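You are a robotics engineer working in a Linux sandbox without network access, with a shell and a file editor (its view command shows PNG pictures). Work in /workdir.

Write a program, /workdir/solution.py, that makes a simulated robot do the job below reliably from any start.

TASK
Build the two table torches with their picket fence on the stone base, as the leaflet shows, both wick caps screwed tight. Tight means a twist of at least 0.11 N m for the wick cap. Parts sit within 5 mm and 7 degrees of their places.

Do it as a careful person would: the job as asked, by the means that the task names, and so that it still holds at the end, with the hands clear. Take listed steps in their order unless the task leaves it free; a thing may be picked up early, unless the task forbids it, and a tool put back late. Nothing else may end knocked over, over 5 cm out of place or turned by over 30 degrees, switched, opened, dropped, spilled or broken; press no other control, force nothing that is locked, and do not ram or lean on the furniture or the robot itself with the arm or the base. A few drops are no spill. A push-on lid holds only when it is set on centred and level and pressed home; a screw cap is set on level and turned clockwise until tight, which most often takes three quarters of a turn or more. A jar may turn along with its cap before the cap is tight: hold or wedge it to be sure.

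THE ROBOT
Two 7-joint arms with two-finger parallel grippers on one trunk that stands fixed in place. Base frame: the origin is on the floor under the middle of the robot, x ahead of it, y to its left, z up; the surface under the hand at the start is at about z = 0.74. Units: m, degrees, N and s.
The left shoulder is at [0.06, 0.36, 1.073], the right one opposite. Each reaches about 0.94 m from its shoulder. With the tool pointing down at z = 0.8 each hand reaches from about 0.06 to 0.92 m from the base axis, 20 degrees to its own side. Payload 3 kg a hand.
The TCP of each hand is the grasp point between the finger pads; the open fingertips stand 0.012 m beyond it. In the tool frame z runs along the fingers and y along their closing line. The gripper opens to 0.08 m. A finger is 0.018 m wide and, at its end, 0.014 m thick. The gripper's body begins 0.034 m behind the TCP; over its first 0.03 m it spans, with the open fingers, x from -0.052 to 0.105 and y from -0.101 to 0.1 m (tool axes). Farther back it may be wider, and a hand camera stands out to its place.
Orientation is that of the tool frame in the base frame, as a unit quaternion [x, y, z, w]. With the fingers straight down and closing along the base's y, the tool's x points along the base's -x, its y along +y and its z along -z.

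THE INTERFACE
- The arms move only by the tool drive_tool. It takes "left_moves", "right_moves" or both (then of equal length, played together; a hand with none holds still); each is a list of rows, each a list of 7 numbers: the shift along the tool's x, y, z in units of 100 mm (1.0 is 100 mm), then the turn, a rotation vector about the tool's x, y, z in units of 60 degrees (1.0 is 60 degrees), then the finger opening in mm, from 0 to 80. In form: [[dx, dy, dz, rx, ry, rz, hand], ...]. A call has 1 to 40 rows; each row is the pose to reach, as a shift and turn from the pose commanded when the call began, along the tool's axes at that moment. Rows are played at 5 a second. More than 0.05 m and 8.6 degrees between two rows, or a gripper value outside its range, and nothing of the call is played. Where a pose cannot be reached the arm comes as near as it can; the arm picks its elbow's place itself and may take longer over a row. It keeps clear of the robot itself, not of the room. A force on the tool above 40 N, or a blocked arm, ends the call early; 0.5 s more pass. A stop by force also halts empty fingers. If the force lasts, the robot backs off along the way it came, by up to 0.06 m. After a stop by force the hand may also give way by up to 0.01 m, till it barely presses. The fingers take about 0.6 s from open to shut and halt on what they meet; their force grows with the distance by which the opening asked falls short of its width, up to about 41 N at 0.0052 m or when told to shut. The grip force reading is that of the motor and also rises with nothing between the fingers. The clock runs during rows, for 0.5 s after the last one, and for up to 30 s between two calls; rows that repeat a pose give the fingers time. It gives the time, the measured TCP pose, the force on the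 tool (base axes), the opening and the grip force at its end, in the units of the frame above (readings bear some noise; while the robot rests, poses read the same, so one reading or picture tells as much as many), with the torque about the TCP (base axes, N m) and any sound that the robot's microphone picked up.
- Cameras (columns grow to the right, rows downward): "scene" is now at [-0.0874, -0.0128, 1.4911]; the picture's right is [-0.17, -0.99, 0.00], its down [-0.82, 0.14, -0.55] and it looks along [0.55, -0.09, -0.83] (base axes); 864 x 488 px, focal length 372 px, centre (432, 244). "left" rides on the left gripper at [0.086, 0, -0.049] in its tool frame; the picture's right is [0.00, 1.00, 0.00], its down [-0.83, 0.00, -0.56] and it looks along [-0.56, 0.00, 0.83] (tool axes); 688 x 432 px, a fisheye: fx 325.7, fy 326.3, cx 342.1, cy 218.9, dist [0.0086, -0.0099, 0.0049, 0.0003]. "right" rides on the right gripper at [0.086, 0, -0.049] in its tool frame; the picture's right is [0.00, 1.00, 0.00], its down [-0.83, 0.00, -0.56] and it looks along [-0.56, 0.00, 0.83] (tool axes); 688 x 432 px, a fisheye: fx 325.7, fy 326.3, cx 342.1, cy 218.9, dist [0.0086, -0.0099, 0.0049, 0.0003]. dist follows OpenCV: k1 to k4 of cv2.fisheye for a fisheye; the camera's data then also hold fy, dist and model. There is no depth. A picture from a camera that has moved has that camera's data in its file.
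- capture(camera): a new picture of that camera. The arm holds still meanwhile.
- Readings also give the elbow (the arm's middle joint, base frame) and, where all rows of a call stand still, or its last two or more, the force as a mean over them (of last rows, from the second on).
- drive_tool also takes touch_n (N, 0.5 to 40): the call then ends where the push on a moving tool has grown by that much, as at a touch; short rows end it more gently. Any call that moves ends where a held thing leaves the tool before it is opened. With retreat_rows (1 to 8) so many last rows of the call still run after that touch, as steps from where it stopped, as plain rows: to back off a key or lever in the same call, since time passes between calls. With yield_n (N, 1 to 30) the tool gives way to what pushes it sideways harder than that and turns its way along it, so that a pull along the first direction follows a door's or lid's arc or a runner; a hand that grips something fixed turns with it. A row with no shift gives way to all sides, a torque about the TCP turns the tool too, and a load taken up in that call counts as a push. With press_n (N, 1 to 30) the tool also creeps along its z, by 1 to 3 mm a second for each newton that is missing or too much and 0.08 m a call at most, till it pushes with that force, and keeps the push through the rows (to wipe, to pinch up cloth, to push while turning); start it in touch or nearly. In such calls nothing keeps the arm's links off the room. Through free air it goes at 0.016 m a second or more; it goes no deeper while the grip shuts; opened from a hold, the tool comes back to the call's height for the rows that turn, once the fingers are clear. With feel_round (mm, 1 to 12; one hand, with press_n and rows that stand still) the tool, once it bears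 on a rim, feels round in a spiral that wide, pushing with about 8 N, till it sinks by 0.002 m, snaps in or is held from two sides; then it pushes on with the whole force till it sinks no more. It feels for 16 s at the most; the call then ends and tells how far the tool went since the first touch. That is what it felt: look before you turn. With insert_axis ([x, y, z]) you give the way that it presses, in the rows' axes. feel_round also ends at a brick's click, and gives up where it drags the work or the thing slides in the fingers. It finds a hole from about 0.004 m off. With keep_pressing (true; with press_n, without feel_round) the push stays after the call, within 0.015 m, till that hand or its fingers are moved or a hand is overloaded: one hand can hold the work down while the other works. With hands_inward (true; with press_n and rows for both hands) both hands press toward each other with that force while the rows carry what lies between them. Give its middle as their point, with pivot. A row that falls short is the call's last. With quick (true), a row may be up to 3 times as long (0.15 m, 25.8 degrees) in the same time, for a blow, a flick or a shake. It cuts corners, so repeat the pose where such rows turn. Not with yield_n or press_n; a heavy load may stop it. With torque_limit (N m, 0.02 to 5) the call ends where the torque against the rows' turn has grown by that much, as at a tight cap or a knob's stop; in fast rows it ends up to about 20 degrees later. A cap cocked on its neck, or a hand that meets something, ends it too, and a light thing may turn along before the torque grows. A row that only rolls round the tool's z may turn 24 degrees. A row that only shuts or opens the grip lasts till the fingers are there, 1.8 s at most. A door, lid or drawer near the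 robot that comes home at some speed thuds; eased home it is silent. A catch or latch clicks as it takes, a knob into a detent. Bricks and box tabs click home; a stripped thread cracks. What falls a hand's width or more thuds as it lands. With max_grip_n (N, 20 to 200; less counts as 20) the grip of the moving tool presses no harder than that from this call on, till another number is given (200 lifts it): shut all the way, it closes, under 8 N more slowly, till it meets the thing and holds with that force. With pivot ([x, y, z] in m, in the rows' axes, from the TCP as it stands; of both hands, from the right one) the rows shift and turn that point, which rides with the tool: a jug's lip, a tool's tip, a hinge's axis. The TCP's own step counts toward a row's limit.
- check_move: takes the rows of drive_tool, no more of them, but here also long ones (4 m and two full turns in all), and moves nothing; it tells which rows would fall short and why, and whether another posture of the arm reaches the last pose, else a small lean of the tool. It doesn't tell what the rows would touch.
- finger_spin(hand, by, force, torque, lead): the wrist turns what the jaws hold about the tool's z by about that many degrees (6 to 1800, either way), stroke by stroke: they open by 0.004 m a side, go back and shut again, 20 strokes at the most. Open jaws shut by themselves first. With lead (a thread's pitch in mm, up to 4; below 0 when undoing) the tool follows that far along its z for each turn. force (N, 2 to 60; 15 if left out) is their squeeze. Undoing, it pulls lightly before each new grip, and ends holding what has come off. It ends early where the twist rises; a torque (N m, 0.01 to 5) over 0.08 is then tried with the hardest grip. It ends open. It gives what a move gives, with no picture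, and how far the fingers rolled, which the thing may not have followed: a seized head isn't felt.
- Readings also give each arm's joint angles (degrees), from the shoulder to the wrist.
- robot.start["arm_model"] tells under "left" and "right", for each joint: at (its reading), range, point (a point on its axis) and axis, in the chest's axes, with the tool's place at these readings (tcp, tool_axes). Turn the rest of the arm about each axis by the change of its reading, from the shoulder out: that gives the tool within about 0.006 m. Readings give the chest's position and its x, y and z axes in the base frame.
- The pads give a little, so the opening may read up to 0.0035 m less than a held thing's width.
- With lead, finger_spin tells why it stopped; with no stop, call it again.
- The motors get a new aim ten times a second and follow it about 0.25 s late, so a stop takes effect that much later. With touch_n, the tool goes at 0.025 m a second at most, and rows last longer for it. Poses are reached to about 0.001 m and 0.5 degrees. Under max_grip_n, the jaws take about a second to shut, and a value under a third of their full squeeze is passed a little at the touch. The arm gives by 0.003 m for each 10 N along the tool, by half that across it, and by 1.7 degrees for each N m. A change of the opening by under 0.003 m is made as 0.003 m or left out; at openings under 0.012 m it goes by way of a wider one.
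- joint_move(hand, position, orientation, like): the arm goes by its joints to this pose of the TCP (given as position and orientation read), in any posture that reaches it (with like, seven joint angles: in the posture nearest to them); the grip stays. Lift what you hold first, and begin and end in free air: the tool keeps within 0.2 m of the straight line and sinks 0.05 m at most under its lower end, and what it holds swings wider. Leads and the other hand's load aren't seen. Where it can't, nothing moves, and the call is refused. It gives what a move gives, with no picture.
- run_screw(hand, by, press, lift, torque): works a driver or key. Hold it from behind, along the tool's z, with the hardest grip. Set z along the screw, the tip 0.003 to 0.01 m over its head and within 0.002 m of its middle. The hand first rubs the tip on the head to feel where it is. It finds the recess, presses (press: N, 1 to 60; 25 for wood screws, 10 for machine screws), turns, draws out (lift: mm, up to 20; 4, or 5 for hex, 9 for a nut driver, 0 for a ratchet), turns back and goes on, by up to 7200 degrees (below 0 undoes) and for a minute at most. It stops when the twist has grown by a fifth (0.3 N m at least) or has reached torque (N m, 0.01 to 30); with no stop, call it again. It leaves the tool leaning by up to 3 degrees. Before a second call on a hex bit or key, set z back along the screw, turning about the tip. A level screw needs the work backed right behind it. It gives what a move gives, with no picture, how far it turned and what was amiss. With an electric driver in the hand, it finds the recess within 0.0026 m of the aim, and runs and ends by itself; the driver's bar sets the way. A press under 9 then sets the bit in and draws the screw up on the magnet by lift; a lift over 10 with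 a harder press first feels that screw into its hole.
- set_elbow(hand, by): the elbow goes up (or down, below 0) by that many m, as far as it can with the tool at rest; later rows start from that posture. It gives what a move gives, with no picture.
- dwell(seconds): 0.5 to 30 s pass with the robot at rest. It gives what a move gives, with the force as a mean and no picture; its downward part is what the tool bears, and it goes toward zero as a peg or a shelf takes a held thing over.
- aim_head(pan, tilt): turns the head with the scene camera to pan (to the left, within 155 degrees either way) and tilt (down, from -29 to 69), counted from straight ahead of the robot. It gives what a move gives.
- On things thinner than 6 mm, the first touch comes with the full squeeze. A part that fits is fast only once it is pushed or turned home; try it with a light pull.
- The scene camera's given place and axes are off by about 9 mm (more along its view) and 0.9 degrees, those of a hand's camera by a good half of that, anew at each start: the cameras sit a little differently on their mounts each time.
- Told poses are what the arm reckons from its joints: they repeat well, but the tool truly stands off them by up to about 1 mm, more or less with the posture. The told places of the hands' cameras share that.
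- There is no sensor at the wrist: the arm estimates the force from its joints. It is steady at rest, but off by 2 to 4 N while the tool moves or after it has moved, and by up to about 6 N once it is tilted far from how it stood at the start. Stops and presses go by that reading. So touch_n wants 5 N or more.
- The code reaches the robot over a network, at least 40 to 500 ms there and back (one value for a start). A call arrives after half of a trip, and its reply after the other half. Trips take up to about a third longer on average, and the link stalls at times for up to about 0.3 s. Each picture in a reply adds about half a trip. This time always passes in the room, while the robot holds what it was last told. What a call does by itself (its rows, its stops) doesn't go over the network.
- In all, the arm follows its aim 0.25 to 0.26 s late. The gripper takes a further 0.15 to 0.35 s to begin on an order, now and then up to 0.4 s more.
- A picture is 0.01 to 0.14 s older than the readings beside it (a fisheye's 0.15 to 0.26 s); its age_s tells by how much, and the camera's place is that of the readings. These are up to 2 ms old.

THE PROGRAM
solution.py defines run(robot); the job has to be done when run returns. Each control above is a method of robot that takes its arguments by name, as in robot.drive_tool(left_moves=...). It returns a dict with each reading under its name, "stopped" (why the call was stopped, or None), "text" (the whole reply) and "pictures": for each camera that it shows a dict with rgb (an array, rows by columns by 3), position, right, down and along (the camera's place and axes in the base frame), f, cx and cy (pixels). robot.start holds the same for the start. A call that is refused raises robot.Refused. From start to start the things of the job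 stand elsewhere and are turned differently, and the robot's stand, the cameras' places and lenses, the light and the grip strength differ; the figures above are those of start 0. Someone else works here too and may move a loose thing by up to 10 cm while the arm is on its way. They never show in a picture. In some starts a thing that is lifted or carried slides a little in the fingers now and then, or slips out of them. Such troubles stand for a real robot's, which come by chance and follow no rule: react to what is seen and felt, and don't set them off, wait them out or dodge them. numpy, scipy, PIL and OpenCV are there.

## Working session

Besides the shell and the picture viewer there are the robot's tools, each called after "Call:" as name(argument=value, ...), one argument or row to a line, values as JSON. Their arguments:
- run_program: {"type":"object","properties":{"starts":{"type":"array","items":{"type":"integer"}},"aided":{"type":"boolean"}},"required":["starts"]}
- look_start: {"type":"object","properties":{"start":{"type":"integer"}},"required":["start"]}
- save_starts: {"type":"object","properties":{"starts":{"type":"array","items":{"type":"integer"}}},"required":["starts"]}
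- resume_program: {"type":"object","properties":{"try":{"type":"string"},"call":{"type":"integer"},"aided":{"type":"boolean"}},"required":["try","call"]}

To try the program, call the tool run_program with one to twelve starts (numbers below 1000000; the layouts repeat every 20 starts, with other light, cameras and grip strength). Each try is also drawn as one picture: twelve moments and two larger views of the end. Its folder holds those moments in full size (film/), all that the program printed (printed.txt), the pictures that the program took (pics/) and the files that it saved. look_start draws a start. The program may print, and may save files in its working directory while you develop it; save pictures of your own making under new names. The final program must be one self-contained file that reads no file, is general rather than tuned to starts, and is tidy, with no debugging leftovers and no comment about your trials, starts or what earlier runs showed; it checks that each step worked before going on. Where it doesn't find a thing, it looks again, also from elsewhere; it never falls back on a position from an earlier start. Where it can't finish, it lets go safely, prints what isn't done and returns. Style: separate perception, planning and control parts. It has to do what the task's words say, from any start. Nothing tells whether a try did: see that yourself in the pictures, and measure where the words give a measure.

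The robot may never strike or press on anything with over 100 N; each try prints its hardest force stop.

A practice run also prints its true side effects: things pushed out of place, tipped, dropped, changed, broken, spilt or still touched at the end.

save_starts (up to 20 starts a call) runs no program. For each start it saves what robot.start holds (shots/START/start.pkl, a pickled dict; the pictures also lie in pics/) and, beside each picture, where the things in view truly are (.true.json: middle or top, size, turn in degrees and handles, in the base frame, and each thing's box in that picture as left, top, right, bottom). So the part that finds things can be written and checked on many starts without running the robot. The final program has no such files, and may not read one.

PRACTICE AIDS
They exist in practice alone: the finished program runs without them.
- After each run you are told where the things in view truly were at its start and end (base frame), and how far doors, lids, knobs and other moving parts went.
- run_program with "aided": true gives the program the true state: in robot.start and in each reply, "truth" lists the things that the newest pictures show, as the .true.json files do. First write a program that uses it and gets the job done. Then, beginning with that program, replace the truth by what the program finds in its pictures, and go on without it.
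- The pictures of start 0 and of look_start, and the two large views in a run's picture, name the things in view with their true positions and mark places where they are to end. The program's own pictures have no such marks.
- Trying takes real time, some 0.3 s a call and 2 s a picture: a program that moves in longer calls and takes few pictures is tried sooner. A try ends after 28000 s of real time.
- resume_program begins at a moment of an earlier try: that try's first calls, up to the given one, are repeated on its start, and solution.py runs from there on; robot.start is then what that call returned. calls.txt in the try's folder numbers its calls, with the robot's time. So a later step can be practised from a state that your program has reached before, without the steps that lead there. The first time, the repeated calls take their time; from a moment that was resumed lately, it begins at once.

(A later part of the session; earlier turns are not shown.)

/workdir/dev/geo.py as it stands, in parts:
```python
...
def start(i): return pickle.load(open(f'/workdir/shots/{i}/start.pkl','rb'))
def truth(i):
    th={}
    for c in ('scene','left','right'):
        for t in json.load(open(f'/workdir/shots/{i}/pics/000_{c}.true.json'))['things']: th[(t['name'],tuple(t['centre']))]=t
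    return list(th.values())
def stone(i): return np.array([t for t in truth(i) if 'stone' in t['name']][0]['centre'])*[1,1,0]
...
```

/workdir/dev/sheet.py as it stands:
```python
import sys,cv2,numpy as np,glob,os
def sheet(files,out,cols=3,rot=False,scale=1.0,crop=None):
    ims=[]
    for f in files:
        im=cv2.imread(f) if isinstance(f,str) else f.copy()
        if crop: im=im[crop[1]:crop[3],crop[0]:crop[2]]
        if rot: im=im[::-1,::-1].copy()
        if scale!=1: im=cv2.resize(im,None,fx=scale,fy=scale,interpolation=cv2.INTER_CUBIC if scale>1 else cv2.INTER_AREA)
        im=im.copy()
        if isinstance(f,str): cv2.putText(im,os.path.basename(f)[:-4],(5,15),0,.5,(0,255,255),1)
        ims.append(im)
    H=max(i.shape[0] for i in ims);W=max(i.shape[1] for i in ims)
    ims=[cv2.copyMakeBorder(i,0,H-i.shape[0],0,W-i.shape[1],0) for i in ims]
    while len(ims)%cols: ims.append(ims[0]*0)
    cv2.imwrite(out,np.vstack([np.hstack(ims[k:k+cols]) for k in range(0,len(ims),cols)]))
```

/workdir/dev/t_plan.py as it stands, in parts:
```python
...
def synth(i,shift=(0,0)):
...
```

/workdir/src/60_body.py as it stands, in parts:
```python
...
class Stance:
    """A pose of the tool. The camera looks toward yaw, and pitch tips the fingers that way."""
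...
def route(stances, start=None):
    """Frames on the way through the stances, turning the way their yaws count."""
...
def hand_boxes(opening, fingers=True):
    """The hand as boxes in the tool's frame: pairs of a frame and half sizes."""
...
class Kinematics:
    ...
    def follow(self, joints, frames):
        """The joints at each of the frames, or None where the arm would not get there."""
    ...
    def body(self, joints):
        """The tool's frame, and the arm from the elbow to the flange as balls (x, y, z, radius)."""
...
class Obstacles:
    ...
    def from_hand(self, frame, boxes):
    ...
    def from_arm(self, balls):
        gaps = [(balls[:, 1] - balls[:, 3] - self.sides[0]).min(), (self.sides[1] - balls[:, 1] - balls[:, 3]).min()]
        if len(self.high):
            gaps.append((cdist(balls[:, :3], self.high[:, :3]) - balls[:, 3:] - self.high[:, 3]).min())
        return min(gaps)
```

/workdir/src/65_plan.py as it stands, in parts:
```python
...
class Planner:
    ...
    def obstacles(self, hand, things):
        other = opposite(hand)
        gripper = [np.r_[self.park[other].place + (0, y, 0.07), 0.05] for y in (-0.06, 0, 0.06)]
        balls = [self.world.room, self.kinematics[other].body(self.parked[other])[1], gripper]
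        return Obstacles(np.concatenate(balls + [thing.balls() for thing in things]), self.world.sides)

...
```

```bash
cd /workdir; cat dev/lib.py dev/base.py dev/exp.py dev/geo.py; cat dev/t_plan.py dev/t_search.py dev/t_cal.py
```

```text
import glob,json,os,sys,time,pickle
for _f in sorted(glob.glob('/workdir/src/*.py')): exec(compile(open(_f).read(),_f,'exec'))
np.set_printoptions(precision=4, suppress=True, linewidth=200)
from sheet import sheet
def pic(p):
    c=json.load(open(p[:-4]+'.json')); c['rgb']=cv2.imread(p)[:,:,::-1].copy(); return c
CAM=np.eye(4); CAM[:3,:3]=np.array([[0,1,0],[-.8276,0,-.5613],[-.5613,0,.8276]]).T; CAM[:3,3]=[.086,0,-.049]
def vload(p):
    v=View(pic(p)); v.name=p
    if 'scene' not in p: v.tool=v.told@np.linalg.inv(CAM)
    return v
def draw(view,items,scale=1,crop=None,hiders=()):
    im=cv2.resize(view.rgb[:,:,::-1],None,fx=scale,fy=scale,interpolation=cv2.INTER_CUBIC); allp=[]
    for k,(shape,frame) in enumerate(items):
        px,_,_=edge_rows(shape,frame,view,hiders); px=(px+.5)*scale-.5; allp.append(px)
        for x,y in px: cv2.circle(im,(int(x*16),int(y*16)),14 if scale>1 else 8,[(255,0,255),(255,255,0),(0,0,255)][k%3],-1,cv2.LINE_AA,4)
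    if crop:
        P=np.concatenate(allp)
        if len(P)==0: P=np.zeros((1,2))
        c=((P.min(0)+P.max(0))/2).astype(int); im=cv2.getRectSubPix(im,crop,(float(c[0]),float(c[1])))
    return im[::-1,::-1].copy() if view.fisheye is not None else im
def things(run): 
    T={}
    for t in json.load(open(run+'/truth.json')): T.setdefault(t['name'].split()[-1],[]).append(t)
    return T
def hand_views(run,h): return [vload(p) for p in sorted(glob.glob(f'{run}/pics/*_{h}.png')) if '/000_' not in p]
def calibrated(run):
    T=things(run); c=np.array(T['stone'][0]['centre']); F=placed([c[0],c[1],TABLE]); out={}
    for h in ('left','right'):
        V=hand_views(run,h)
        f=fit_outline(STONE.shape,F,V,(.004,.004,.0005,.05,.05,1),mount_slack=(.004,.004,.005,.4,.4,.4))
        for v in V: v.correct(f.mount)
        out[h]=V
    return T,out
def rectify(view,origin,ex,ey,xr,yr,res=0.0002,grid=0.01):
    X,Y=np.meshgrid(np.arange(xr[0],xr[1],res),np.arange(yr[1],yr[0],-res))
    im=cv2.remap(view.rgb[:,:,::-1].copy(),view.project(origin+X[...,None]*ex+Y[...,None]*ey).astype(np.float32),None,cv2.INTER_CUBIC)
    im=(255*(im/255.)**0.7).astype(np.uint8)
    for x in np.arange(np.ceil(xr[0]/grid)*grid,xr[1],grid):
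        for y in np.arange(np.ceil(yr[0]/grid)*grid,yr[1],grid):
            p=(int(round((x-xr[0])/res)),int(round((yr[1]-y)/res))); cv2.drawMarker(im,p,(0,0,255) if abs(x)<1e-6 or abs(y)<1e-6 else (255,255,0),0,5,1)
    return im
RUNS=[r for r in sorted(glob.glob('/workdir/runs/013_*')) if os.path.exists(r+'/truth.json')]
KD={k.name:k for k in (STONE,*PARTS)}; SH={n:k.shape for n,k in KD.items()}
def true_frame(name,t):
    o=np.array(t['centre']); o[2]=t['foot_top_z'][0]; F=placed(o,t['yaw']+90 if name in('fence','stone','holder') else 0)
    return F@placed([.002,0,0]) if name=='fence' else F
import numpy as np, cv2, pickle, time
from scipy.spatial.transform import Rotation as Rot, Slerp
np.set_printoptions(precision=4, suppress=True, linewidth=200)
DOWN = np.diag([-1., 1., -1.])
def Rz(d): return Rot.from_euler('z', d, degrees=True).as_matrix()
def Ry(d): return Rot.from_euler('y', d, degrees=True).as_matrix()
def Rx(d): return Rot.from_euler('x', d, degrees=True).as_matrix()
CAM_P = np.array([0.086, 0, -0.049]); CAM_A = np.array([-0.5613, 0, 0.8276])
_LOG=open('log.txt','w')
def log(*a): print(*a,file=_LOG,flush=True)
class Bot:
    def __init__(s, robot):
        s.r = robot; s.last = robot.start; s.open = {h: robot.start[h+'_width']*1000 for h in ('left','right')}
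        s.truth = robot.start.get('truth'); s.log=[]
    def pose(s, h):
        return np.array(s.last[h+'_position']), Rot.from_quat(s.last[h+'_orientation']).as_matrix()
    def note(s, r, tag=''):
        s.last = r
        if r.get('truth'): s.truth = r['truth']
        return r
    def show(s,h,tag=''):
        r=s.last; p,R=s.pose(h); z=R[:,2]
        log(f"[{r['clock']:.1f}] {tag} {h[0]} p={p} yaw={np.degrees(np.arctan2(-R[1,0],-R[0,0])):.1f} z={np.round(z[:2],3)} F={r[h+'_wrist_force']} Tz={r[h+'_wrist_torque'][2]} w={r[h+"_width"]} g={r[h+"_gripper_force"]}"+(f" j={np.round(r[h+"_joint angles"]).astype(int).tolist()} e={np.round(r[h+"_elbow"],2)}" if "J" in tag or "joint" in tag else ""))
        extra=[l for l in r['text'].split('\n') if not l.startswith(('left_','right_','chest','head','clock','pictures','left j','right j','hardest','stops so','truth'))]
        if extra: log('     ',[e.split('; the comm')[0] for e in extra])
    def trim(s,h,p,R,tol=0.0004,n=3):
        errs=[]
        for k in range(n+1):
            p0,R0=s.pose(h); e=np.array(p)-p0; a=np.degrees(Rot.from_matrix(R@R0.T).magnitude()); errs.append((np.round(e*1000,1).tolist(),round(float(a),2)))
            if (np.abs(e[:2]).max()<tol and a<0.25) or k==n: break
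            s.note(s.r.drive_tool(**{h+'_moves':[[float(x) for x in w] for w in s.rows(h,p,R)]}))
        log('   trim',errs)
    def near(s,name,xy,cam='scene'):
        s.snap(cam); return min(s.things(name),key=lambda t:np.hypot(*(np.array(t['centre'][:2])-xy[:2])))
    def tell(s,name,cam='scene'):
        s.snap(cam)
        log('   TRUTH',[(t['name'].split()[-1],t['centre'],t['yaw'],t['tilt']) for t in s.things(name)])
    def call(s,h,fn,**kw):
        s.note(getattr(s.r,fn)(**kw)); s.show(h,fn)
    def press(s,h,n,rows=5,**kw):
        s.note(s.r.drive_tool(**{h+'_moves': [[0,0,0,0,0,0,s.open[h]]]*rows}, press_n=n, **kw)); s.show(h,f'press{n}')
    def rows(s, h, p, R, opening=None, step=0.04, turn=8.0):
        p0, R0 = s.pose(h)
        d = R0.T @ (np.array(p) - p0); rv = Rot.from_matrix(R0.T @ R).as_rotvec(degrees=True)
        n = max(1, int(np.ceil(max(np.linalg.norm(d)/step, np.linalg.norm(rv)/turn))))
        if opening is not None: s.open[h] = opening
        return [[*(d*k/n*10), *(rv*k/n/60), s.open[h]] for k in range(1, n+1)]
    def move(s, h, p=None, R=None, opening=None, step=0.04, turn=8.0, hold=0, tag='', **kw):
        p0, R0 = s.pose(h)
        rows = s.rows(h, p0 if p is None else p, R0 if R is None else R, opening, step, turn)
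        rows += [rows[-1]]*hold
        r = s.note(s.r.drive_tool(**{h+'_moves': [[float(x) for x in w] for w in rows]}, **kw)); s.show(h,tag); return r
    def grip(s,h,opening,n=1,**kw):
        s.open[h]=opening
        r = s.note(s.r.drive_tool(**{h+'_moves': [[0,0,0,0,0,0,opening]]*n}, **kw)); s.show(h,'grip'); return r
    def snap(s, cam):
        r = s.r.capture(camera=cam); s.truth = r.get('truth') or s.truth; return r['pictures'][cam]
    def things(s, name):
        t = s.truth['things'] if isinstance(s.truth, dict) else s.truth
        return [x for x in t if name in x['name']]
def view(target, dist, R):
    return np.array(target) - R @ (CAM_P + CAM_A*dist)
def run(robot):
    import json
    b = Bot(robot); L='left'; Rr='right'
    c=np.array(b.things('stone')[0]['centre']); T={}
    def snap(h):
        b.snap(h)
        for t in b.things(''): T[t['name']+str(t['centre'])]=t
    ST=[(-0.14,0.33,1.05,0),(-0.04,0.34,1.05,-70),(-0.04,0.09,0.99,-80),(-0.08,0.04,0.96,0),(-0.05,0.02,1.02,75),(-0.14,0.33,1.05,0)]
    def go(h,st,**k):
        s=1 if h==L else -1
        b.move(h,[c[0]+st[0],c[1]+s*st[1],st[2]],Rz(s*st[3])@DOWN,step=0.048,turn=8.4,tag='J',**k)
    go(L,ST[0]); go(Rr,ST[0]); snap('scene')
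    for h in (Rr,L):
        snap(h)
        for st in ST[1:5]: go(h,st); snap(h)
        go(h,ST[5])
    json.dump(list(T.values()),open('truth.json','w'))
import numpy as np, json, pickle, cv2
np.set_printoptions(precision=4, suppress=True, linewidth=200)
def axes(c): return np.array([c['right'],c['down'],c['along']],float)
def rays(c,uv):
    uv=np.atleast_2d(np.array(uv,float))
    x=(uv[:,0]-c['cx'])/c['f']; y=(uv[:,1]-c['cy'])/c.get('fy',c['f'])
    if 'dist' in c:
        r=np.hypot(x,y)+1e-12; t=r.copy(); k=c['dist']
        for _ in range(5): t=r/(1+k[0]*t**2+k[1]*t**4+k[2]*t**6+k[3]*t**8)
        d=np.c_[x/r*np.sin(t),y/r*np.sin(t),np.cos(t)]
    else:
        d=np.c_[x,y,np.ones_like(x)]; d/=np.linalg.norm(d,axis=1)[:,None]
    return d@axes(c)
def proj(c,P):
    q=(np.atleast_2d(P)-np.array(c['position']))@axes(c).T
    if 'dist' in c:
        r=np.hypot(q[:,0],q[:,1])+1e-12; t=np.arctan2(r,q[:,2]); k=c['dist']
        s=t*(1+k[0]*t**2+k[1]*t**4+k[2]*t**6+k[3]*t**8)/r
    else: s=1/q[:,2]
    return np.c_[c['cx']+c['f']*q[:,0]*s,c['cy']+c.get('fy',c['f'])*q[:,1]*s]
def onz(c,uv,z):
    d=rays(c,uv); p=np.array(c['position']); return p+d*((z-p[2])/d[:,2])[:,None]
def tri(os_,ds):
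    A=sum(np.eye(3)-np.outer(d,d) for d in ds); b=sum((np.eye(3)-np.outer(d,d))@o for o,d in zip(os_,ds))
    x=np.linalg.solve(A,b); return x,[np.linalg.norm(np.cross(x-o,d)) for o,d in zip(os_,ds)]
def start(i): return pickle.load(open(f'/workdir/shots/{i}/start.pkl','rb'))
def truth(i):
    th={}
    for c in ('scene','left','right'):
        for t in json.load(open(f'/workdir/shots/{i}/pics/000_{c}.true.json'))['things']: th[(t['name'],tuple(t['centre']))]=t
    return list(th.values())
def stone(i): return np.array([t for t in truth(i) if 'stone' in t['name']][0]['centre'])*[1,1,0]
def load(p):
    c=json.load(open(p+'.json')); c['rgb']=cv2.imread(p+'.png')[:,:,::-1].copy(); return c
from lib import *
from geo import start,truth,stone
from types import SimpleNamespace as NS
def boxpts(F,sx,sy,h):
    g=np.stack(np.meshgrid(np.linspace(-sx/2,sx/2,int(sx/.01)+1),np.linspace(-sy/2,sy/2,int(sy/.01)+1),np.linspace(0,h,int(h/.01)+1)),-1).reshape(-1,3)
    g=g[(np.abs(g[:,0])>sx/2-1e-6)|(np.abs(g[:,1])>sy/2-1e-6)|(g[:,2]>h-1e-6)]; return apply(F,g)
def synth(i,shift=(0,0)):
    T={}
    for t in truth(i): t=dict(t); t['centre']=np.array(t['centre'])+[*shift,0]; T.setdefault(t['name'].split()[-1],[]).append(t)
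    c=T['stone'][0]['centre']; P=[]; T.setdefault('leaflet',[dict(centre=c+[.32,-.27,0],yaw=-90,size=[.42,.193])])
    for n,h in (('leaflet',.25),('holder',.03)):
        t=T[n][0]; P.append(boxpts(placed([*t['centre'][:2],TABLE],t['yaw']),*t['size'][:2],h))
    P.append(boxpts(placed([c[0]+.15,c[1]+.38,TABLE]),.14,.22,.02)); u=np.random.default_rng(0).normal(size=(1200,3)); P.append(u/length(u)[:,None]*[.06,.095,.07]+[c[0]+.145,c[1]+.38,.80])
    rim,d=trace(np.array([(.105,.7,0),(.116,.314,0),(.2,.2,0),(.568,-.234,0),(.9,.7,0)])+[c[0],c[1],PARASOL_RIM],.012)
    P+=[rim+r*(np.cross(UP,d)+UP) for r in (0,.02,.04,.06)]
    P=np.concatenate(P); P=P[P[:,0]<c[0]+.3]
    w=NS(room=np.c_[P,np.full(len(P),.003)],sides=(c[1]-.555,c[1]+.62),stone=Thing(STONE,true_frame('stone',T['stone'][0])))
    w.loose=[Thing(k,true_frame(k.name,t)) for k in PARTS for t in T.get(k.name,[])]
    st=start(i); K={h:Kinematics(st,h) for h in SIDES}; parked={}
    for h in SIDES:
        q=np.array(st[h+'_joint angles']); parked[h]=K[h].follow(q,glide(K[h].forward(q)[0],park_stance(h,c).frame))[-1]
    return w,Planner({h:NS(kinematics=K[h],park=park_stance(h,c),parked=parked[h]) for h in SIDES},w)
if __name__=='__main__':
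  for i in map(int,sys.argv[1:]):
    w,pl=synth(i); built=[w.stone]; loose=list(w.loose); print('start',i,w.stone.place[:2],len(loose),pl.parked['right'].round())
    for k in PARTS:
        for th,y in zip(sorted([t for t in loose if t.kind is k],key=lambda t:-t.place[1]),(HOLE_Y,-HOLE_Y) if k.round else (0,)):
            goal=w.stone.frame@placed([0,y,k.seat]); loose.remove(th); t=time.time(); p=pl.transfer(th,goal,built+loose)
            print('  %8s'%k.name,(th.place-w.stone.place)[:2].round(2),'NONE' if p is None else '%5s pitch %3d yaw %4d %4d cost %.2f via %d%d%d'%(p.hand,p.grasp.pitch,p.grasp.yaw,p.release.yaw,p.cost,len(p.to_grasp)>1,len(p.to_release)>1,len(p.to_park)>1),'%.1fs'%(time.time()-t),end='')
            built.append(Thing(k,goal))
            if k is CAP:
                t=time.time(); s=pl.screwing(goal[:3,3],built+loose); print('  screw',s and (s.holder,s.ready.yaw,s.grip.yaw),'%.1fs'%(time.time()-t),end='')
            print()
from lib import *
from geo import start,truth,stone
if 'scene' in sys.argv:
  for i in range(20):
    v=View(start(i)['pictures']['scene']); t=time.time()
    m=Volume([v],(.62,0),(.35,.35),.06).matches(STONE.shape,np.arange(-40,41,10),count=2)
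    f=fit_outline(STONE.shape,m[0][1],[v],(.008,.008,0,0,0,5))
    print(i,[round(s,2) for s,_ in m],(m[0][1][:3,3]-stone(i))[:2],yaw_of(m[0][1]).round(),(f.frame[:3,3]-stone(i))[:2],yaw_of(f.frame).round(1),round(f.support,2),round(time.time()-t,2))
else:
  for r in RUNS:
    T,Vs=calibrated(r); V=Vs['left']+Vs['right']; c=T['stone'][0]['centre']; t=time.time()
    vol=Volume(V,(c[0]+.02,c[1]),(.26,.6),.17); print(r,round(time.time()-t,2))
    for n in ('fence','cane','basket','canister','cap'):
        t=time.time(); m=vol.matches(SH[n],np.arange(-180,180,7.5) if n=='fence' else [0],.006*(n=='cane'),4); o=[]
        for s,F in m:
            tr=min((true_frame(n,x) for x in T[n]),key=lambda G:length(G[:2,3]-F[:2,3])); 
            f=fit_outline(SH[n],F,V,(.004,.004,0,0,0,4*(n=='fence')))
            o.append('%.2f d%3.0f/%3.0f s%.2f'%(s,1000*length(tr[:2,3]-F[:2,3]),1000*length(tr[:2,3]-f.frame[:2,3]),f.support)+(' y%4.0f'%wrapped(yaw_of(f.frame)-yaw_of(tr)) if n=='fence' else ''))
        print('  %8s'%n,' | '.join(o),round(time.time()-t,2))
    th=[Thing(KD[n],true_frame(n,x)) for n in SH for x in T[n]]
    t=time.time(); vol=Volume([v.without(th) for v in V],(c[0]+.02,c[1]),(.26,.68),.3); P=vol.clutter(); 
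    g=vol.ground[vol.table()]-c[:2]
    sv=[vload(p) for p in glob.glob(r+'/pics/*scene.png')]; Q=parasol_points(sv); print('  clutter',len(P),g.min(0),g.max(0),len(Q),round(time.time()-t,2))
    im=np.zeros((420,900,3),np.uint8); px=lambda p:(int(450-(p[1]-c[1])*650),int(250-(p[0]-c[0])*650))
    for p in P[np.argsort(P[:,2])]: cv2.circle(im,px(p),3,cv2.applyColorMap(np.uint8([[(p[2]-TABLE)/.3*255]]),cv2.COLORMAP_JET)[0,0].tolist(),-1)
    for p in Q: cv2.circle(im,px(p),1,(0,140,255),-1)
    for p in [(.115,.6),(.126,.314),(.568,-.234)]: cv2.circle(im,px(np.array(p)+c[:2]),5,(255,255,255),1)
    for n,L in T.items():
        for x in L: cv2.polylines(im,[np.array([px(p) for p in apply(placed(x['centre'],x['yaw']),block(*[(-s/2,s/2) for s in x['size'][:2]],(0,))[[0,1,3,2]])])],True,(255,255,255),1)
    IM=globals().get('IM',[])+[im]; sheet(IM,'../view/a.png',cols=2)
from lib import *
for run in sorted(glob.glob('/workdir/runs/013_*')):
    if not os.path.exists(run+'/truth.json'): continue
    T=things(run); c=np.array(T['stone'][0]['centre']); F=placed([c[0],c[1],TABLE])
    for h in ('left','right'):
        V=hand_views(run,h); t=time.time()
        g=F@nudge([.002,-.002,0,0,0,.005])
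        f=fit_outline(STONE,g,V,(.004,.004,.0005,.05,.05,1),mount_slack=(.004,.004,.005,.4,.4,.4)); t=time.time()-t
        for v in V: v.correct(f.mount)
        per=[(fit_outline(STONE,f.frame,[v],(.002,.002,0,0,0,.3)).frame[:2,3]-f.frame[:2,3])*1000 for v in V]
        print(run[-7:],h[0],'sup %.2f'%f.support,'err',((f.frame[:3,3]-F[:3,3])*1000).round(1),'yaw %.2f'%yaw_of(f.frame),'mount',(f.mount[:3]*1000).round(1),np.degrees(f.mount[3:]).round(2),'per',np.round(per,1).tolist(),'%.1fs'%t)
sheet([draw(v,[(STONE,f.frame)],3,(900,700)) for v in V[1:]],'/workdir/view/a.png',cols=2)
```

View /workdir/start0/pics/000_scene.png

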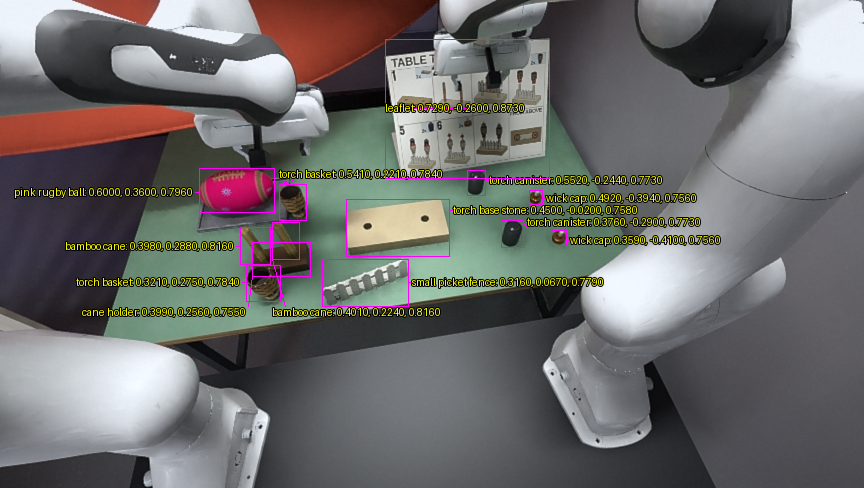

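```bash
cd /workdir/dev; cat > t_lay.py <<'E'
from geo import *
for i in range(20):
    c=stone(i); st=start(i); s='%2d %.2f %.2f '%(i,c[0],c[1])
    for n in ('cane','fence','basket','canister','cap'):
        s+=n[:4]+' '+' '.join('(%d,%d%s)'%(*np.round(100*(np.array(t['centre'])-c)[:2]),',%d'%((t['yaw']+90+180)%360-180) if n=='fence' else '') for t in truth(i) if t['name'].split()[-1]==n)+' '
    print(s)
print([ (np.round(start(i)['left_position'],2).tolist(),np.round(start(i)['right_position'],2).tolist()) for i in range(0,20,3)])
E
python3 t_lay.py; python3 t_plan.py 3 10; cat ../runs/012_start10/log.txt | cut -c1-220 | tail -30
```

```text
 0 0.45 -0.02 cane (-5,31) (-5,24) fenc (-13,9,14) bask (-13,30) (9,24) cani (10,-22) (-7,-27) cap (-9,-39) (4,-37) 
 1 0.45 0.03 cane (-2,26) (-4,20) fenc (-15,1,-176) bask (-3,40) (-14,26) cani (-3,-18) (-14,-21) cap (6,-25) (-11,-15) 
 2 0.60 0.03 cane (-2,31) (-1,25) fenc (-10,1,4) bask (-13,22) (-10,44) cani (-6,-23) (-7,-34) cap (10,-24) (1,-22) 
 3 0.50 -0.02 cane (1,27) (3,20) fenc (-12,2,174) bask (-10,20) (-11,32) cani (-2,-29) (-11,-20) cap (-3,-38) (-18,-32) 
 4 0.60 0.03 cane (-1,24) (-1,17) fenc (-13,-13,-170) bask (-10,17) (-5,36) cani (17,7) (7,-24) cap (-11,-34) (-13,-28) 
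 5 0.45 -0.02 cane (12,21) (14,15) fenc (-13,0,7) bask (2,40) (-5,25) cani (0,-23) (7,-27) cap (10,-14) (-6,-31) 
 6 0.60 0.03 cane (0,25) (1,18) fenc (-12,-5,6) bask (-13,20) (-5,39) cani (-5,-25) (-16,-28) cap (3,-26) (-9,-34) 
 7 0.55 -0.02 cane (0,26) (0,20) fenc (-17,1,-6) bask (-10,28) (-13,38) cani (2,-22) (12,-22) cap (-10,9) (-10,1) 
 8 0.55 0.03 cane (-11,21) (-13,15) fenc (-14,-12,-7) bask (-2,26) (-2,40) cani (-17,-30) (3,-26) cap (-9,-26) (-5,-32) 
 9 0.50 0.03 cane (-1,26) (3,21) fenc (-14,-12,-25) bask (-10,32) (2,36) cani (-3,-40) (10,-19) cap (12,2) (-4,-29) 
10 0.50 0.03 cane (-6,33) (-6,26) fenc (-14,2,7) bask (-1,18) (-15,21) cani (-1,-40) (7,-20) cap (-3,-17) (-7,-32) 
11 0.55 -0.02 cane (11,17) (12,11) fenc (-13,-1,2) bask (-15,22) (-3,33) cani (-6,-23) (1,-26) cap (4,-18) (-12,-15) 
12 0.50 0.03 cane (-1,25) (-1,18) fenc (-13,-8,161) bask (-15,9) (-11,20) cani (-5,-41) (-5,-23) cap (6,-19) (-4,-31) 
13 0.55 0.03 cane (-2,26) (-4,20) fenc (-12,-10,-10) bask (12,8) (0,36) cani (9,-24) (-3,-29) cap (-3,-18) (12,-17) 
14 0.60 0.03 cane (4,23) (8,18) fenc (-12,-12,8) bask (0,36) (-10,34) cani (2,-33) (1,-25) cap (-9,-29) (-15,-33) 
15 0.55 -0.02 cane (3,24) (1,18) fenc (-13,-1,8) bask (-12,24) (-1,38) cani (8,-16) (-9,-40) cap (-16,-24) (8,-32) 
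16 0.60 0.03 cane (2,30) (1,24) fenc (-12,-3,-6) bask (-8,27) (-15,17) cani (0,-21) (-12,-40) cap (-15,-28) (3,-32) 
17 0.50 0.03 cane (-2,33) (-1,26) fenc (-12,-13,169) bask (16,14) (-11,29) cani (7,-31) (-6,-39) cap (4,-17) (1,-29) 
18 0.75 -0.02 cane (1,29) (3,22) fenc (-11,1,-9) bask (-13,22) (-12,32) cani (-2,-25) (-15,-24) cap (-3,-18) (-11,-16) 
19 0.60 0.03 cane (2,26) (2,19) fenc (-15,5,-4) bask (1,40) (-9,26) cani (-8,-19) (9,-21) cap (-5,-32) (-3,-43) 
[([0.45, 0.18, 1.03], [0.63, -0.24, 1.01]), ([0.54, 0.19, 1.06], [0.62, -0.28, 1.02]), ([0.53, 0.21, 1.06], [0.55, -0.29, 1.08]), ([0.58, 0.34, 1.08], [0.53, -0.15, 1.03]), ([0.58, 0.26, 1.06], [0.55, -0.29, 1.04]), ([0.55, 0.2, 1.09], [0.51, -0.26, 1.0]), ([0.53, 0.19, 1.08], [0.62, -0.25, 1.03])]
start 3 [ 0.5  -0.02] 9 [  1. -15.  -2. 134.  -1.  61.  -1.]
      cane [0.01 0.27]  left pitch   0 yaw  -30    0 cost 0.63 via 000 0.8s
      cane [0.03 0.2 ]  left pitch   0 yaw    0    0 cost 0.36 via 000 0.9s
     fence [-0.12  0.02] right pitch   0 yaw   84  -90 cost 5.74 via 010 0.4s
    basket [-0.11  0.32]  left pitch -12 yaw   30    0 cost 1.09 via 000 1.1s
    basket [-0.1  0.2]  left pitch   0 yaw    0    0 cost 0.47 via 000 0.9s
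  canister [-0.11 -0.2 ] right pitch   0 yaw    0    0 cost 0.40 via 000 0.9s
  canister [-0.02 -0.29] right pitch   0 yaw    0    0 cost 0.35 via 000 0.6s
       cap [-0.18 -0.32] right pitch -24 yaw    0    0 cost 1.61 via 000 3.2s  screw ('left', -90, 30) 0.4s
       cap [-0.03 -0.38] right pitch   0 yaw    0    0 cost 0.34 via 000 0.3s  screw ('right', 90, -30) 0.4s
start 10 [0.5  0.03] 9 [  4. -15.   1. 134.   0.  61.   5.]
      cane [-0.06  0.33]  left pitch   0 yaw   75    0 cost 0.63 via 000 0.7s
      cane [-0.06  0.26]  left pitch   0 yaw    0    0 cost 0.35 via 000 0.8s
     fence [-0.13  0.02]  left pitch   0 yaw  -83  -90 cost 4.01 via 000 0.1s
    basket [-0.15  0.21]  left pitch -12 yaw    0    0 cost 1.00 via 000 2.1s
    basket [-0.01  0.18]  left pitch   0 yaw  -60  -30 cost 0.65 via 000 1.0s
  canister [ 0.07 -0.2 ] right pitch   0 yaw  -15    0 cost 0.43 via 000 0.9s
  canister [-0.01 -0.4 ] right pitch   0 yaw    0    0 cost 0.34 via 000 0.5s
       cap [-0.03 -0.17] right pitch   0 yaw   60    0 cost 0.87 via 000 1.0s  screw ('left', -90, 30) 0.4s
       cap [-0.07 -0.32] right pitch   0 yaw    0    0 cost 0.35 via 000 0.6s  screw ('right', 90, -30) 0.5s
  T [('cap', [0.501, -0.04, 0.99], 104.0, 0), ('canister', [0.501, -0.04, 0.944], -79.0, 0), ('basket', [0.5, -0.04, 0.91], 142.0, 0)]
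[471.2] J l p=[ 0.5016 -0.0394  1.0301] yaw=-44.9 z=[-0.001  0.003] F=[-1.2, 0.7, 2.7] Tz=-0.05 w=0.0477 g=0.1 j=[22, 11, 21, 111, -5, 59, 0] e=[0.18 0.28 1.37]
[472.8] J l p=[ 0.5011 -0.0405  0.9928] yaw=-44.9 z=[-0.002  0.001] F=[-1.1, 0.3, 2.5] Tz=0.03 w=0.0477 g=0.2 j=[23, 14, 21, 114, -6, 54, 1] e=[0.19 0.28 1.36]
[515.9] finger_spin l p=[ 0.5003 -0.0396  0.9874] yaw=134.8 z=[-0.007 -0.006] F=[-2.2, 0.9, 0.3] Tz=-0.07 w=0.0483 g=0.0
      ['fingers rolled: 720.0', 'strokes: 5']
   R [-0.06, -0.43, -0.46] [-1.8, -3.3, -1.7]
  T [('cap', [0.501, -0.04, 0.985], 104.0, 0), ('canister', [0.501, -0.04, 0.944], -79.0, 0), ('basket', [0.5, -0.04, 0.91], 143.0, 0)]
[553.6] finger_spin l p=[ 0.5    -0.0387  0.9861] yaw=-163.4 z=[-0.012 -0.004] F=[-3.0, 0.5, 0.2] Tz=-0.11 w=0.0477 g=0.1
      ['fingers rolled: 352.0', 'strokes: 4', 'stopped: the twist at the wrist rose to the torque asked for']
   R [0.26, -0.34, -0.12] [0.4, -5.8, -3.3]
  T [('cap', [0.5, -0.04, 0.983], 109.0, 0), ('canister', [0.501, -0.04, 0.944], -79.0, 0), ('basket', [0.5, -0.041, 0.91], 141.0, 0)]
[555.6] grip l p=[ 0.5001 -0.0387  0.9863] yaw=-163.6 z=[-0.011 -0.006] F=[-1.2, -1.8, -1.0] Tz=-0.07 w=0.031 g=26.5
   step 0 yaw -166.0 Tz 0.1 oT -0.35 F [-2.0, 0.4, 1.4] None []
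   step 1 yaw -169.1 Tz 0.25 oT -0.33 F [-0.3, -0.2, 0.1] None []
   step 2 yaw -171.9 Tz 0.21 oT -0.44 F [-1.1, 0.2, 0.7] None []
   step 3 yaw -175.1 Tz 0.28 oT -0.43 F [-1.4, 0.9, 0.4] None []
  T [('cap', [0.5, -0.039, 0.983], 103.0, 1), ('canister', [0.5, -0.04, 0.944], -79.0, 1), ('basket', [0.5, -0.04, 0.91], 141.0, 0)]
   step 4 yaw -177.7 Tz 0.34 oT -0.46 F [-2.2, -1.5, 0.3] None []
   step 5 yaw 179.3 Tz 0.41 oT -0.57 F [-1.2, -0.8, 1.9] None []
   step 6 yaw 176.4 Tz 0.31 oT -0.56 F [-2.3, 1.0, 1.6] None []
   step 7 yaw 173.3 Tz 0.34 oT -0.52 F [-2.3, 0.8, 1.0] None []
  T [('cap', [0.5, -0.039, 0.983], 103.0, 1), ('canister', [0.5, -0.04, 0.944], -79.0, 1), ('basket', [0.5, -0.04, 0.91], 141.0, 0)]
[568.2] grip l p=[ 0.5009 -0.0389  0.9865] yaw=173.0 z=[-0.01  -0.001] F=[-0.7, 1.9, 0.5] Tz=0.07 w=0.0475 g=0.0
  oT [0.28, -0.34, -0.2]
  T [('cap', [0.5, -0.04, 0.983], 104.0, 0), ('canister', [0.5, -0.04, 0.944], -79.0, 0), ('basket', [0.5, -0.041, 0.91], 141.0, 0)]
[569.6]  l p=[ 0.4997 -0.0388  1.0465] yaw=172.8 z=[-0.01  -0.003] F=[-2.6, 0.7, 0.7] Tz=-0.03 w=0.0479 g=0.1
[571.1] grip r p=[ 0.5005 -0.0431  0.9657] yaw=-135.0 z=[-0.001  1.   ] F=[-0.4, -4.1, -2.8] Tz=-0.17 w=0.0599 g=0.0
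[572.4]  r p=[ 0.5002 -0.1032  0.9655] yaw=-135.0 z=[-0.001  1.   ] F=[-1.8, -5.4, -3.1] Tz=-0.3 w=0.0599 g=0.1
  T [('cap', [0.5, -0.04, 0.983], 104.0, 0), ('canister', [0.5, -0.04, 0.944], -79.0, 0), ('basket', [0.5, -0.041, 0.91], 141.0, 0)]
  T [('cap', [0.501, 0.101, 0.983], -85.0, 0), ('canister', [0.501, 0.101, 0.944], 121.0, 0), ('basket', [0.5, 0.1, 0.91], 32.0, 0)]
```

```bash
cd /workdir; cat runs/013_start0/pics/$(ls runs/013_start0/pics | grep left.json | tail -1); grep -h "the comm" -r runs/0*/ --include=*.txt | head -3 | cut -c1-400; ls runs/012_start10 runs/013_start0/pics; sed -n 1,200p runs/012_start10/calls.txt | tail -12 | cut -c1-250; cat runs/012_start10/printed.txt | tail -5; ls runs/00[5-9]*/pics | head -80 | tr '\n' ' '
```

```text
{"position": [0.3783, -0.083, 1.0696], "right": [-0.9659, 0.259, 0.0014], "down": [0.2152, 0.7996, 0.5606], "along": [0.1441, 0.5418, -0.8281], "f": 325.7, "cx": 342.1, "cy": 218.9, "fy": 326.3, "dist": [0.0086, -0.0099, 0.0049, 0.0003], "model": "fisheye", "age_s": 0.211}[16.6]  right p=[0.5752, -0.3482, 0.909] q=[-0.003, 0.951, -0.002, 0.309] F=[1.9, 0.9, -0.7] T=[-0.19, 0.14, -0.31] w=0.08 g=0.1 j=[-70.7, 21.8, 62.3, 138.2, -115.6, 10.9, 96.3] stop=stopped in row 1 (right hand): the arm was blocked (forearm on something outside); the commanded pose is now the measured one
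      ['the right forearm leant on something, up to 55 N', 'stops so far: 1', 'stopped in row 1 (right hand): the arm was blocked (forearm on something outside); the commanded pose is now the measured one']
[18.3]  right p=[0.4733, -0.3164, 0.8811] q=[-0.001, 0.998, -0.006, 0.063] F=[0.8, -0.3, 0.3] T=[0.05, 0.14, -0.11] w=0.08 g=0.0 j=[-92.1, 22.3, 89.8, 154.0, -53.0, 28.6, 43.9] stop=stopped in row 6 (right hand): the arm was blocked (forearm on something outside); the commanded pose is now the measured one
runs/012_start10:
calls.txt
film
film.png
log.txt
pics
printed.txt
solution.py

runs/013_start0/pics:
000_left.json
000_left.png
000_right.json
000_right.png
000_scene.json
000_scene.png
003_scene.json
003_scene.png
004_right.json
004_right.png
006_right.json
006_right.png
008_right.json
008_right.png
011_right.json
011_right.png
014_right.json
014_right.png
016_left.json
016_left.png
019_left.json
019_left.png
021_left.json
021_left.png
024_left.json
024_left.png
026_left.json
026_left.png
189 406.6 s drive_tool
190 407.9 s drive_tool
191 409.3 s drive_tool
192 410.6 s drive_tool
193 410.7 s capture
194 412.5 s drive_tool
195 412.7 s capture
196 414.0 s drive_tool
197 416.1 s drive_tool
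198 417.6 s drive_tool
199 418.7 s drive_tool
200 420.7 s drive_tool
runs/005_start3/pics: 000_left.json 000_left.png 000_right.json 000_right.png 000_scene.json 000_scene.png 003_left.json 003_left.png 005_left.json 005_left.png 010_left.json 010_left.png 014_left.json 014_left.png 015_scene.json 015_scene.png 017_left.json 017_left.png 020_left.json 020_left.png 022_left.json 022_left.png 024_left.json 024_left.png 029_left.json 029_left.png 032_left.json 032_left.png 034_left.json 034_left.png 039_left.json 039_left.png 042_left.json 042_left.png 043_scene.json 043_scene.png 045_left.json 045_left.png 048_left.json 048_left.png 050_left.json 050_left.png 052_left.json 052_left.png 057_left.json 057_left.png 060_left.json 060_left.png 062_left.json 062_left.png 064_left.json 064_left.png 066_left.json 066_left.png 069_left.json 069_left.png 074_left.json 074_left.png 075_scene.json 075_scene.png 077_left.json 077_left.png 078_scene.json 078_scene.png  runs/006_start3/pics: 080_left.json 080_left.png 082_left.json 082_left.png 085_right.json 085_right.png 087_right.json 087_right.png 088_scene.json 088_scene.png 092_left.json 092_left.png 093_scene.json 
```

```bash
cd /workdir/dev; cat > t_surv.py <<'E'
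from lib import *
from geo import start,stone
import t_plan
ST=[(0.0,.35,1.08,0,-20),(-.03,.35,1.06,-70,0),(-.03,.10,.99,-80,0),(-.07,.04,.97,0,0),(-.03,.04,1.03,55,0)]
for i in (0,1,3,9,7,8,2,18):
  w,pl=t_plan.synth(i); c=w.stone.place; s=''
  for h in SIDES:
   for lift in (0,1):
    sd=SIDES[h]; q=pl.parked[h]; cur=pl.park[h]; ob=pl.obstacles(h,[w.stone]+w.loose); g=[];gh=[]
    sts=[Stance(np.array([np.clip(c[0]+dx,.42,.62),c[1]+sd*dy,max(z,1.06*lift)]),sd*yaw,p) for dx,dy,z,yaw,p in ST]+[pl.park[h]]
    for st in sts:
        P=pl.kinematics[h].follow(q,route([cur,st]))
        if P is None: g.append(None); continue
        B=[pl.kinematics[h].body(x) for x in P]
        g.append(int(1000*min(ob.from_arm(b[1]) for b in B))); gh.append(int(1000*min(ob.from_hand(b[0],hand_boxes(.08)) for b in B))); q=P[-1]; cur=st
    print(i,c[:2],h,lift,g,gh,(q-pl.parked[h]).round())
E
python3 t_surv.py
```

```text
0 [ 0.45 -0.02] left 0 [108, 69, 73, 157, 174, 74] [89, 71, 69, 100, 100, 92] [ 14.  -1. -13.  -0.  -6.   0.   5.]
0 [ 0.45 -0.02] left 1 [108, 69, 72, 139, 170, 86] [89, 71, 76, 100, 100, 92] [ 9. -0. -8. -0. -4.  0.  3.]
0 [ 0.45 -0.02] right 0 [76, 58, 59, 120, 140, 66] [100, 87, 100, 99, 100, 100] [ 11.  -1. -10.  -0.  -5.   0.   4.]
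0 [ 0.45 -0.02] right 1 [76, 58, 59, 105, 136, 72] [100, 87, 100, 100, 100, 100] [ 6. -0. -5. -0. -2.  0.  2.]
1 [0.45 0.03] left 0 [142, 132, 133, 191, 212, 136] [89, 71, 69, 100, 100, 92] [10. -1. -9. -0. -4.  0.  4.]
1 [0.45 0.03] left 1 [142, 132, 132, 176, 208, 139] [89, 71, 76, 100, 100, 92] [ 5. -0. -5. -0. -2.  0.  2.]
1 [0.45 0.03] right 0 [37, 0, 4, 88, 104, 3] [100, 87, 100, 100, 100, 100] [ 15.  -1. -14.  -0.  -6.   0.   5.]
1 [0.45 0.03] right 1 [37, 0, 3, 71, 100, 15] [100, 87, 100, 100, 100, 100] [ 9. -0. -9. -0. -4.  0.  3.]
3 [ 0.5  -0.02] left 0 [115, 93, 99, 171, 186, 99] [89, 71, 69, 100, 100, 92] [ 11.  -0. -10.  -0.  -3.   0.   2.]
3 [ 0.5  -0.02] left 1 [115, 93, 98, 157, 174, 107] [89, 71, 76, 100, 100, 92] [ 5. -0. -5. -0. -1.  0.  1.]
3 [ 0.5  -0.02] right 0 [76, 72, 79, 133, 147, 73] [100, 87, 100, 100, 100, 100] [ 7. -0. -7. -0. -2.  0.  2.]
3 [ 0.5  -0.02] right 1 [76, 72, 78, 121, 139, 75] [100, 87, 100, 100, 100, 100] [ 2. -0. -2. -0. -0.  0.  0.]
9 [0.5  0.03] left 0 [142, 138, 153, 205, 214, 140] [89, 71, 69, 100, 100, 92] [ 6. -0. -6. -0. -2.  0.  1.]
9 [0.5  0.03] left 1 [142, 138, 152, 193, 208, 142] [89, 71, 76, 100, 100, 92] [ 1. -0. -1. -0. -0.  0.  0.]
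9 [0.5  0.03] right 0 [39, 14, 21, 100, 116, 20] [100, 87, 100, 100, 100, 100] [ 11.  -1. -11.  -0.  -3.   0.   3.]
9 [0.5  0.03] right 1 [39, 14, 19, 84, 102, 28] [100, 87, 100, 100, 100, 100] [ 6. -0. -5. -0. -2.  0.  1.]
7 [ 0.55 -0.02] left 0 [124, 120, 125, 180, 196, 114] [89, 71, 69, 100, 100, 100] [ 10.  -0. -10.  -0.  -2.   0.   2.]
7 [ 0.55 -0.02] left 1 [124, 120, 125, 171, 185, 120] [89, 71, 78, 100, 100, 100] [ 4.  0. -4.  0. -1. -0.  1.]
7 [ 0.55 -0.02] right 0 [75, 72, 83, 143, 157, 72] [100, 87, 100, 100, 100, 100] [ 8. -0. -8. -0. -2.  0.  1.]
7 [ 0.55 -0.02] right 1 [75, 72, 82, 131, 144, 74] [100, 87, 100, 100, 100, 100] [ 2. -0. -2. -0. -0.  0.  0.]
8 [0.55 0.03] left 0 [142, 140, 160, 215, 205, 140] [89, 71, 69, 93, 100, 100] [ 7. -0. -7. -0. -1.  0.  1.]
8 [0.55 0.03] left 1 [142, 140, 159, 203, 202, 141] [89, 71, 78, 100, 100, 100] [ 1. -0. -1. -0. -0.  0.  0.]
8 [0.55 0.03] right 0 [48, 42, 48, 109, 127, 37] [100, 87, 97, 100, 100, 100] [ 11.  -0. -10.  -0.  -2.   0.   2.]
8 [0.55 0.03] right 1 [48, 42, 47, 99, 113, 43] [100, 87, 100, 100, 100, 100] [ 5. -0. -5. -0. -1.  0.  1.]
2 [0.6  0.03] left 0 [142, 142, 170, 219, 196, 139] [88, 71, 70, 100, 100, 100] [ 9. -0. -9. -0. -2.  0.  1.]
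2 [0.6  0.03] left 1 [142, 142, 170, 199, 193, 141] [88, 71, 77, 100, 100, 100] [ 3.  0. -3. -0. -1.  0.  1.]
2 [0.6  0.03] right 0 [50, 50, 57, 114, 139, 37] [100, 87, 100, 100, 100, 100] [ 12.   0. -11.  -0.  -2.   0.   2.]
2 [0.6  0.03] right 1 [50, 50, 56, 106, 123, 42] [100, 87, 100, 100, 100, 100] [ 6.  0. -6. -0. -1. -0.  1.]
18 [ 0.75 -0.02] left 0 [122, 125, 133, 197, 189, 103] [100, 100, 100, 100, 100, 100] [ 15.  -0. -14.  -0.  -3.   0.   2.]
18 [ 0.75 -0.02] left 1 [122, 125, 132, 190, 187, 107] [100, 100, 100, 100, 100, 100] [ 11.  -0. -10.  -0.  -2.   0.   2.]
18 [ 0.75 -0.02] right 0 [76, 76, 99, 152, 185, 73] [100, 87, 100, 100, 100, 100] [ 14.  -0. -13.  -0.  -3.   0.   2.]
18 [ 0.75 -0.02] right 1 [76, 76, 99, 147, 172, 74] [100, 87, 100, 100, 100, 100] [ 9. -0. -9. -0. -2.  0.  1.]
```

```bash
cd /workdir/dev; sed -i "s/q=np.array(st\[h+'_joint angles'\]); parked/q=np.array(LIKE,float); parked/; s/^def boxpts/LIKE=eval(os.environ.get('LIKE','(-25,-15,25,135,5,60,0)'))\ndef boxpts/" t_plan.py; python3 t_surv.py | grep "right 0"; LIKE="(-40,-15,40,135,8,60,0)" python3 t_surv.py | grep "right 0"; python3 t_plan.py 1 3 4 12 17 | grep -E "start|fence|screw"
```

```text
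0 [ 0.45 -0.02] right 0 [84, 85, 118, 151, 169, 85] [100, 87, 100, 99, 100, 100] [ 9.  1. -8.  0. -4. -1.  3.]
1 [0.45 0.03] right 0 [76, 75, 77, 109, 119, 69] [100, 87, 100, 100, 100, 100] [ 14.   2. -12.   0.  -6.  -1.   5.]
3 [ 0.5  -0.02] right 0 [80, 84, 119, 150, 162, 83] [100, 87, 100, 100, 100, 100] [ 6.  1. -5.  0. -2. -0.  1.]
9 [0.5  0.03] right 0 [65, 70, 84, 105, 113, 68] [100, 87, 100, 100, 100, 100] [ 11.   1. -11.   0.  -4.  -0.   3.]
7 [ 0.55 -0.02] right 0 [75, 79, 118, 140, 149, 80] [100, 87, 100, 100, 100, 100] [ 9.  1. -8.  0. -2. -0.  1.]
8 [0.55 0.03] right 0 [45, 50, 81, 96, 114, 61] [100, 87, 97, 100, 100, 100] [ 13.   1. -13.  -0.  -3.  -0.   2.]
2 [0.6  0.03] right 0 [28, 32, 68, 86, 116, 60] [100, 87, 100, 100, 100, 100] [ 14.   1. -14.  -0.  -3.  -0.   2.]
18 [ 0.75 -0.02] right 0 [64, 66, 90, 117, 154, 79] [100, 87, 100, 100, 100, 100] [ 15.   1. -14.   0.  -3.  -0.   2.]
0 [ 0.45 -0.02] right 0 [91, 94, 127, 173, 162, 94] [100, 87, 100, 99, 100, 100] [ 7.  2. -7.  0. -4. -1.  3.]
1 [0.45 0.03] right 0 [82, 84, 111, 119, 124, 80] [100, 87, 100, 100, 100, 100] [ 14.   4. -13.   0.  -8.  -2.   6.]
3 [ 0.5  -0.02] right 0 [83, 88, 127, 164, 180, 90] [100, 87, 100, 100, 100, 100] [ 6.  1. -5.  0. -2. -0.  2.]
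9 [0.5  0.03] right 0 [75, 80, 108, 109, 110, 77] [100, 87, 100, 100, 100, 100] [ 13.   3. -12.   0.  -5.  -1.   4.]
7 [ 0.55 -0.02] right 0 [74, 79, 124, 137, 144, 84] [100, 87, 100, 100, 100, 100] [ 11.   2. -10.  -0.  -3.  -0.   2.]
8 [0.55 0.03] right 0 [41, 49, 81, 83, 105, 72] [100, 87, 97, 100, 100, 100] [ 17.   2. -16.   0.  -5.  -1.   4.]
2 [0.6  0.03] right 0 [9, 14, 53, 63, 102, 71] [100, 87, 100, 100, 100, 100] [ 17.   2. -16.   0.  -5.  -1.   4.]
18 [ 0.75 -0.02] right 0 [42, 45, 75, 92, 136, 82] [100, 87, 100, 100, 100, 100] [ 17.   2. -16.  -0.  -4.  -0.   3.]
start 1 [0.45 0.03] 9 [-21. -26.  24. 142.  12.  63.  -4.]
     fence [-0.15  0.01]  left pitch   0 yaw  -86   90 cost 4.26 via 000 0.2s
       cap [-0.11 -0.15] right pitch   0 yaw    0    0 cost 0.45 via 000 1.0s  screw ('left', -90, 30) 0.3s
       cap [ 0.06 -0.25] right pitch   0 yaw    0    0 cost 0.36 via 000 0.8s  screw ('right', 90, -30) 0.4s
start 3 [ 0.5  -0.02] 9 [-25. -17.  22. 134.   7.  62.  -7.]
     fence [-0.12  0.02]  left pitch   0 yaw   84  -90 cost 4.71 via 100 0.6s
       cap [-0.18 -0.32] right pitch -24 yaw    0    0 cost 1.60 via 000 3.2s  screw ('left', -90, 30) 0.4s
       cap [-0.03 -0.38] right pitch   0 yaw    0    0 cost 0.34 via 000 0.3s  screw ('right', 90, -30) 0.4s
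start 4 [0.6  0.03] 9 [-23. -11.  27. 128.   6.  62.   0.]
     fence [-0.13 -0.13] right pitch   0 yaw  -80   90 cost 6.92 via 000 0.5s
       cap [-0.13 -0.28] right pitch   0 yaw   60   30 cost 0.65 via 000 1.4s  screw ('left', -90, 30) 0.4s
       cap [-0.11 -0.34] right pitch   0 yaw   45   15 cost 0.57 via 000 0.8s  screw ('right', 90, -30) 0.4s
start 12 [0.5  0.03] 9 [-23. -17.  26. 134.   8.  62.  -2.]
     fence [-0.13 -0.08] right pitch   0 yaw   71  -90 cost 5.55 via 000 0.2s
       cap [ 0.06 -0.19] right pitch   0 yaw   90    0 cost 0.72 via 000 0.9s  screw ('left', -90, 30) 0.4s
       cap [-0.04 -0.31] right pitch   0 yaw    0   15 cost 0.48 via 000 0.7s  screw ('right', 90, -30) 0.4s
start 17 [0.5  0.03] 9 [-23. -17.  26. 134.   8.  62.  -2.]
     fence [-0.12 -0.13] right pitch   0 yaw   79  -90 cost 4.41 via 000 0.2s
       cap [ 0.04 -0.17] NONE 0.7s  screw ('left', -90, 30) 0.5s
       cap [ 0.01 -0.29] right pitch   0 yaw    0    0 cost 0.35 via 000 0.8s  screw ('right', 90, -30) 0.5s
```

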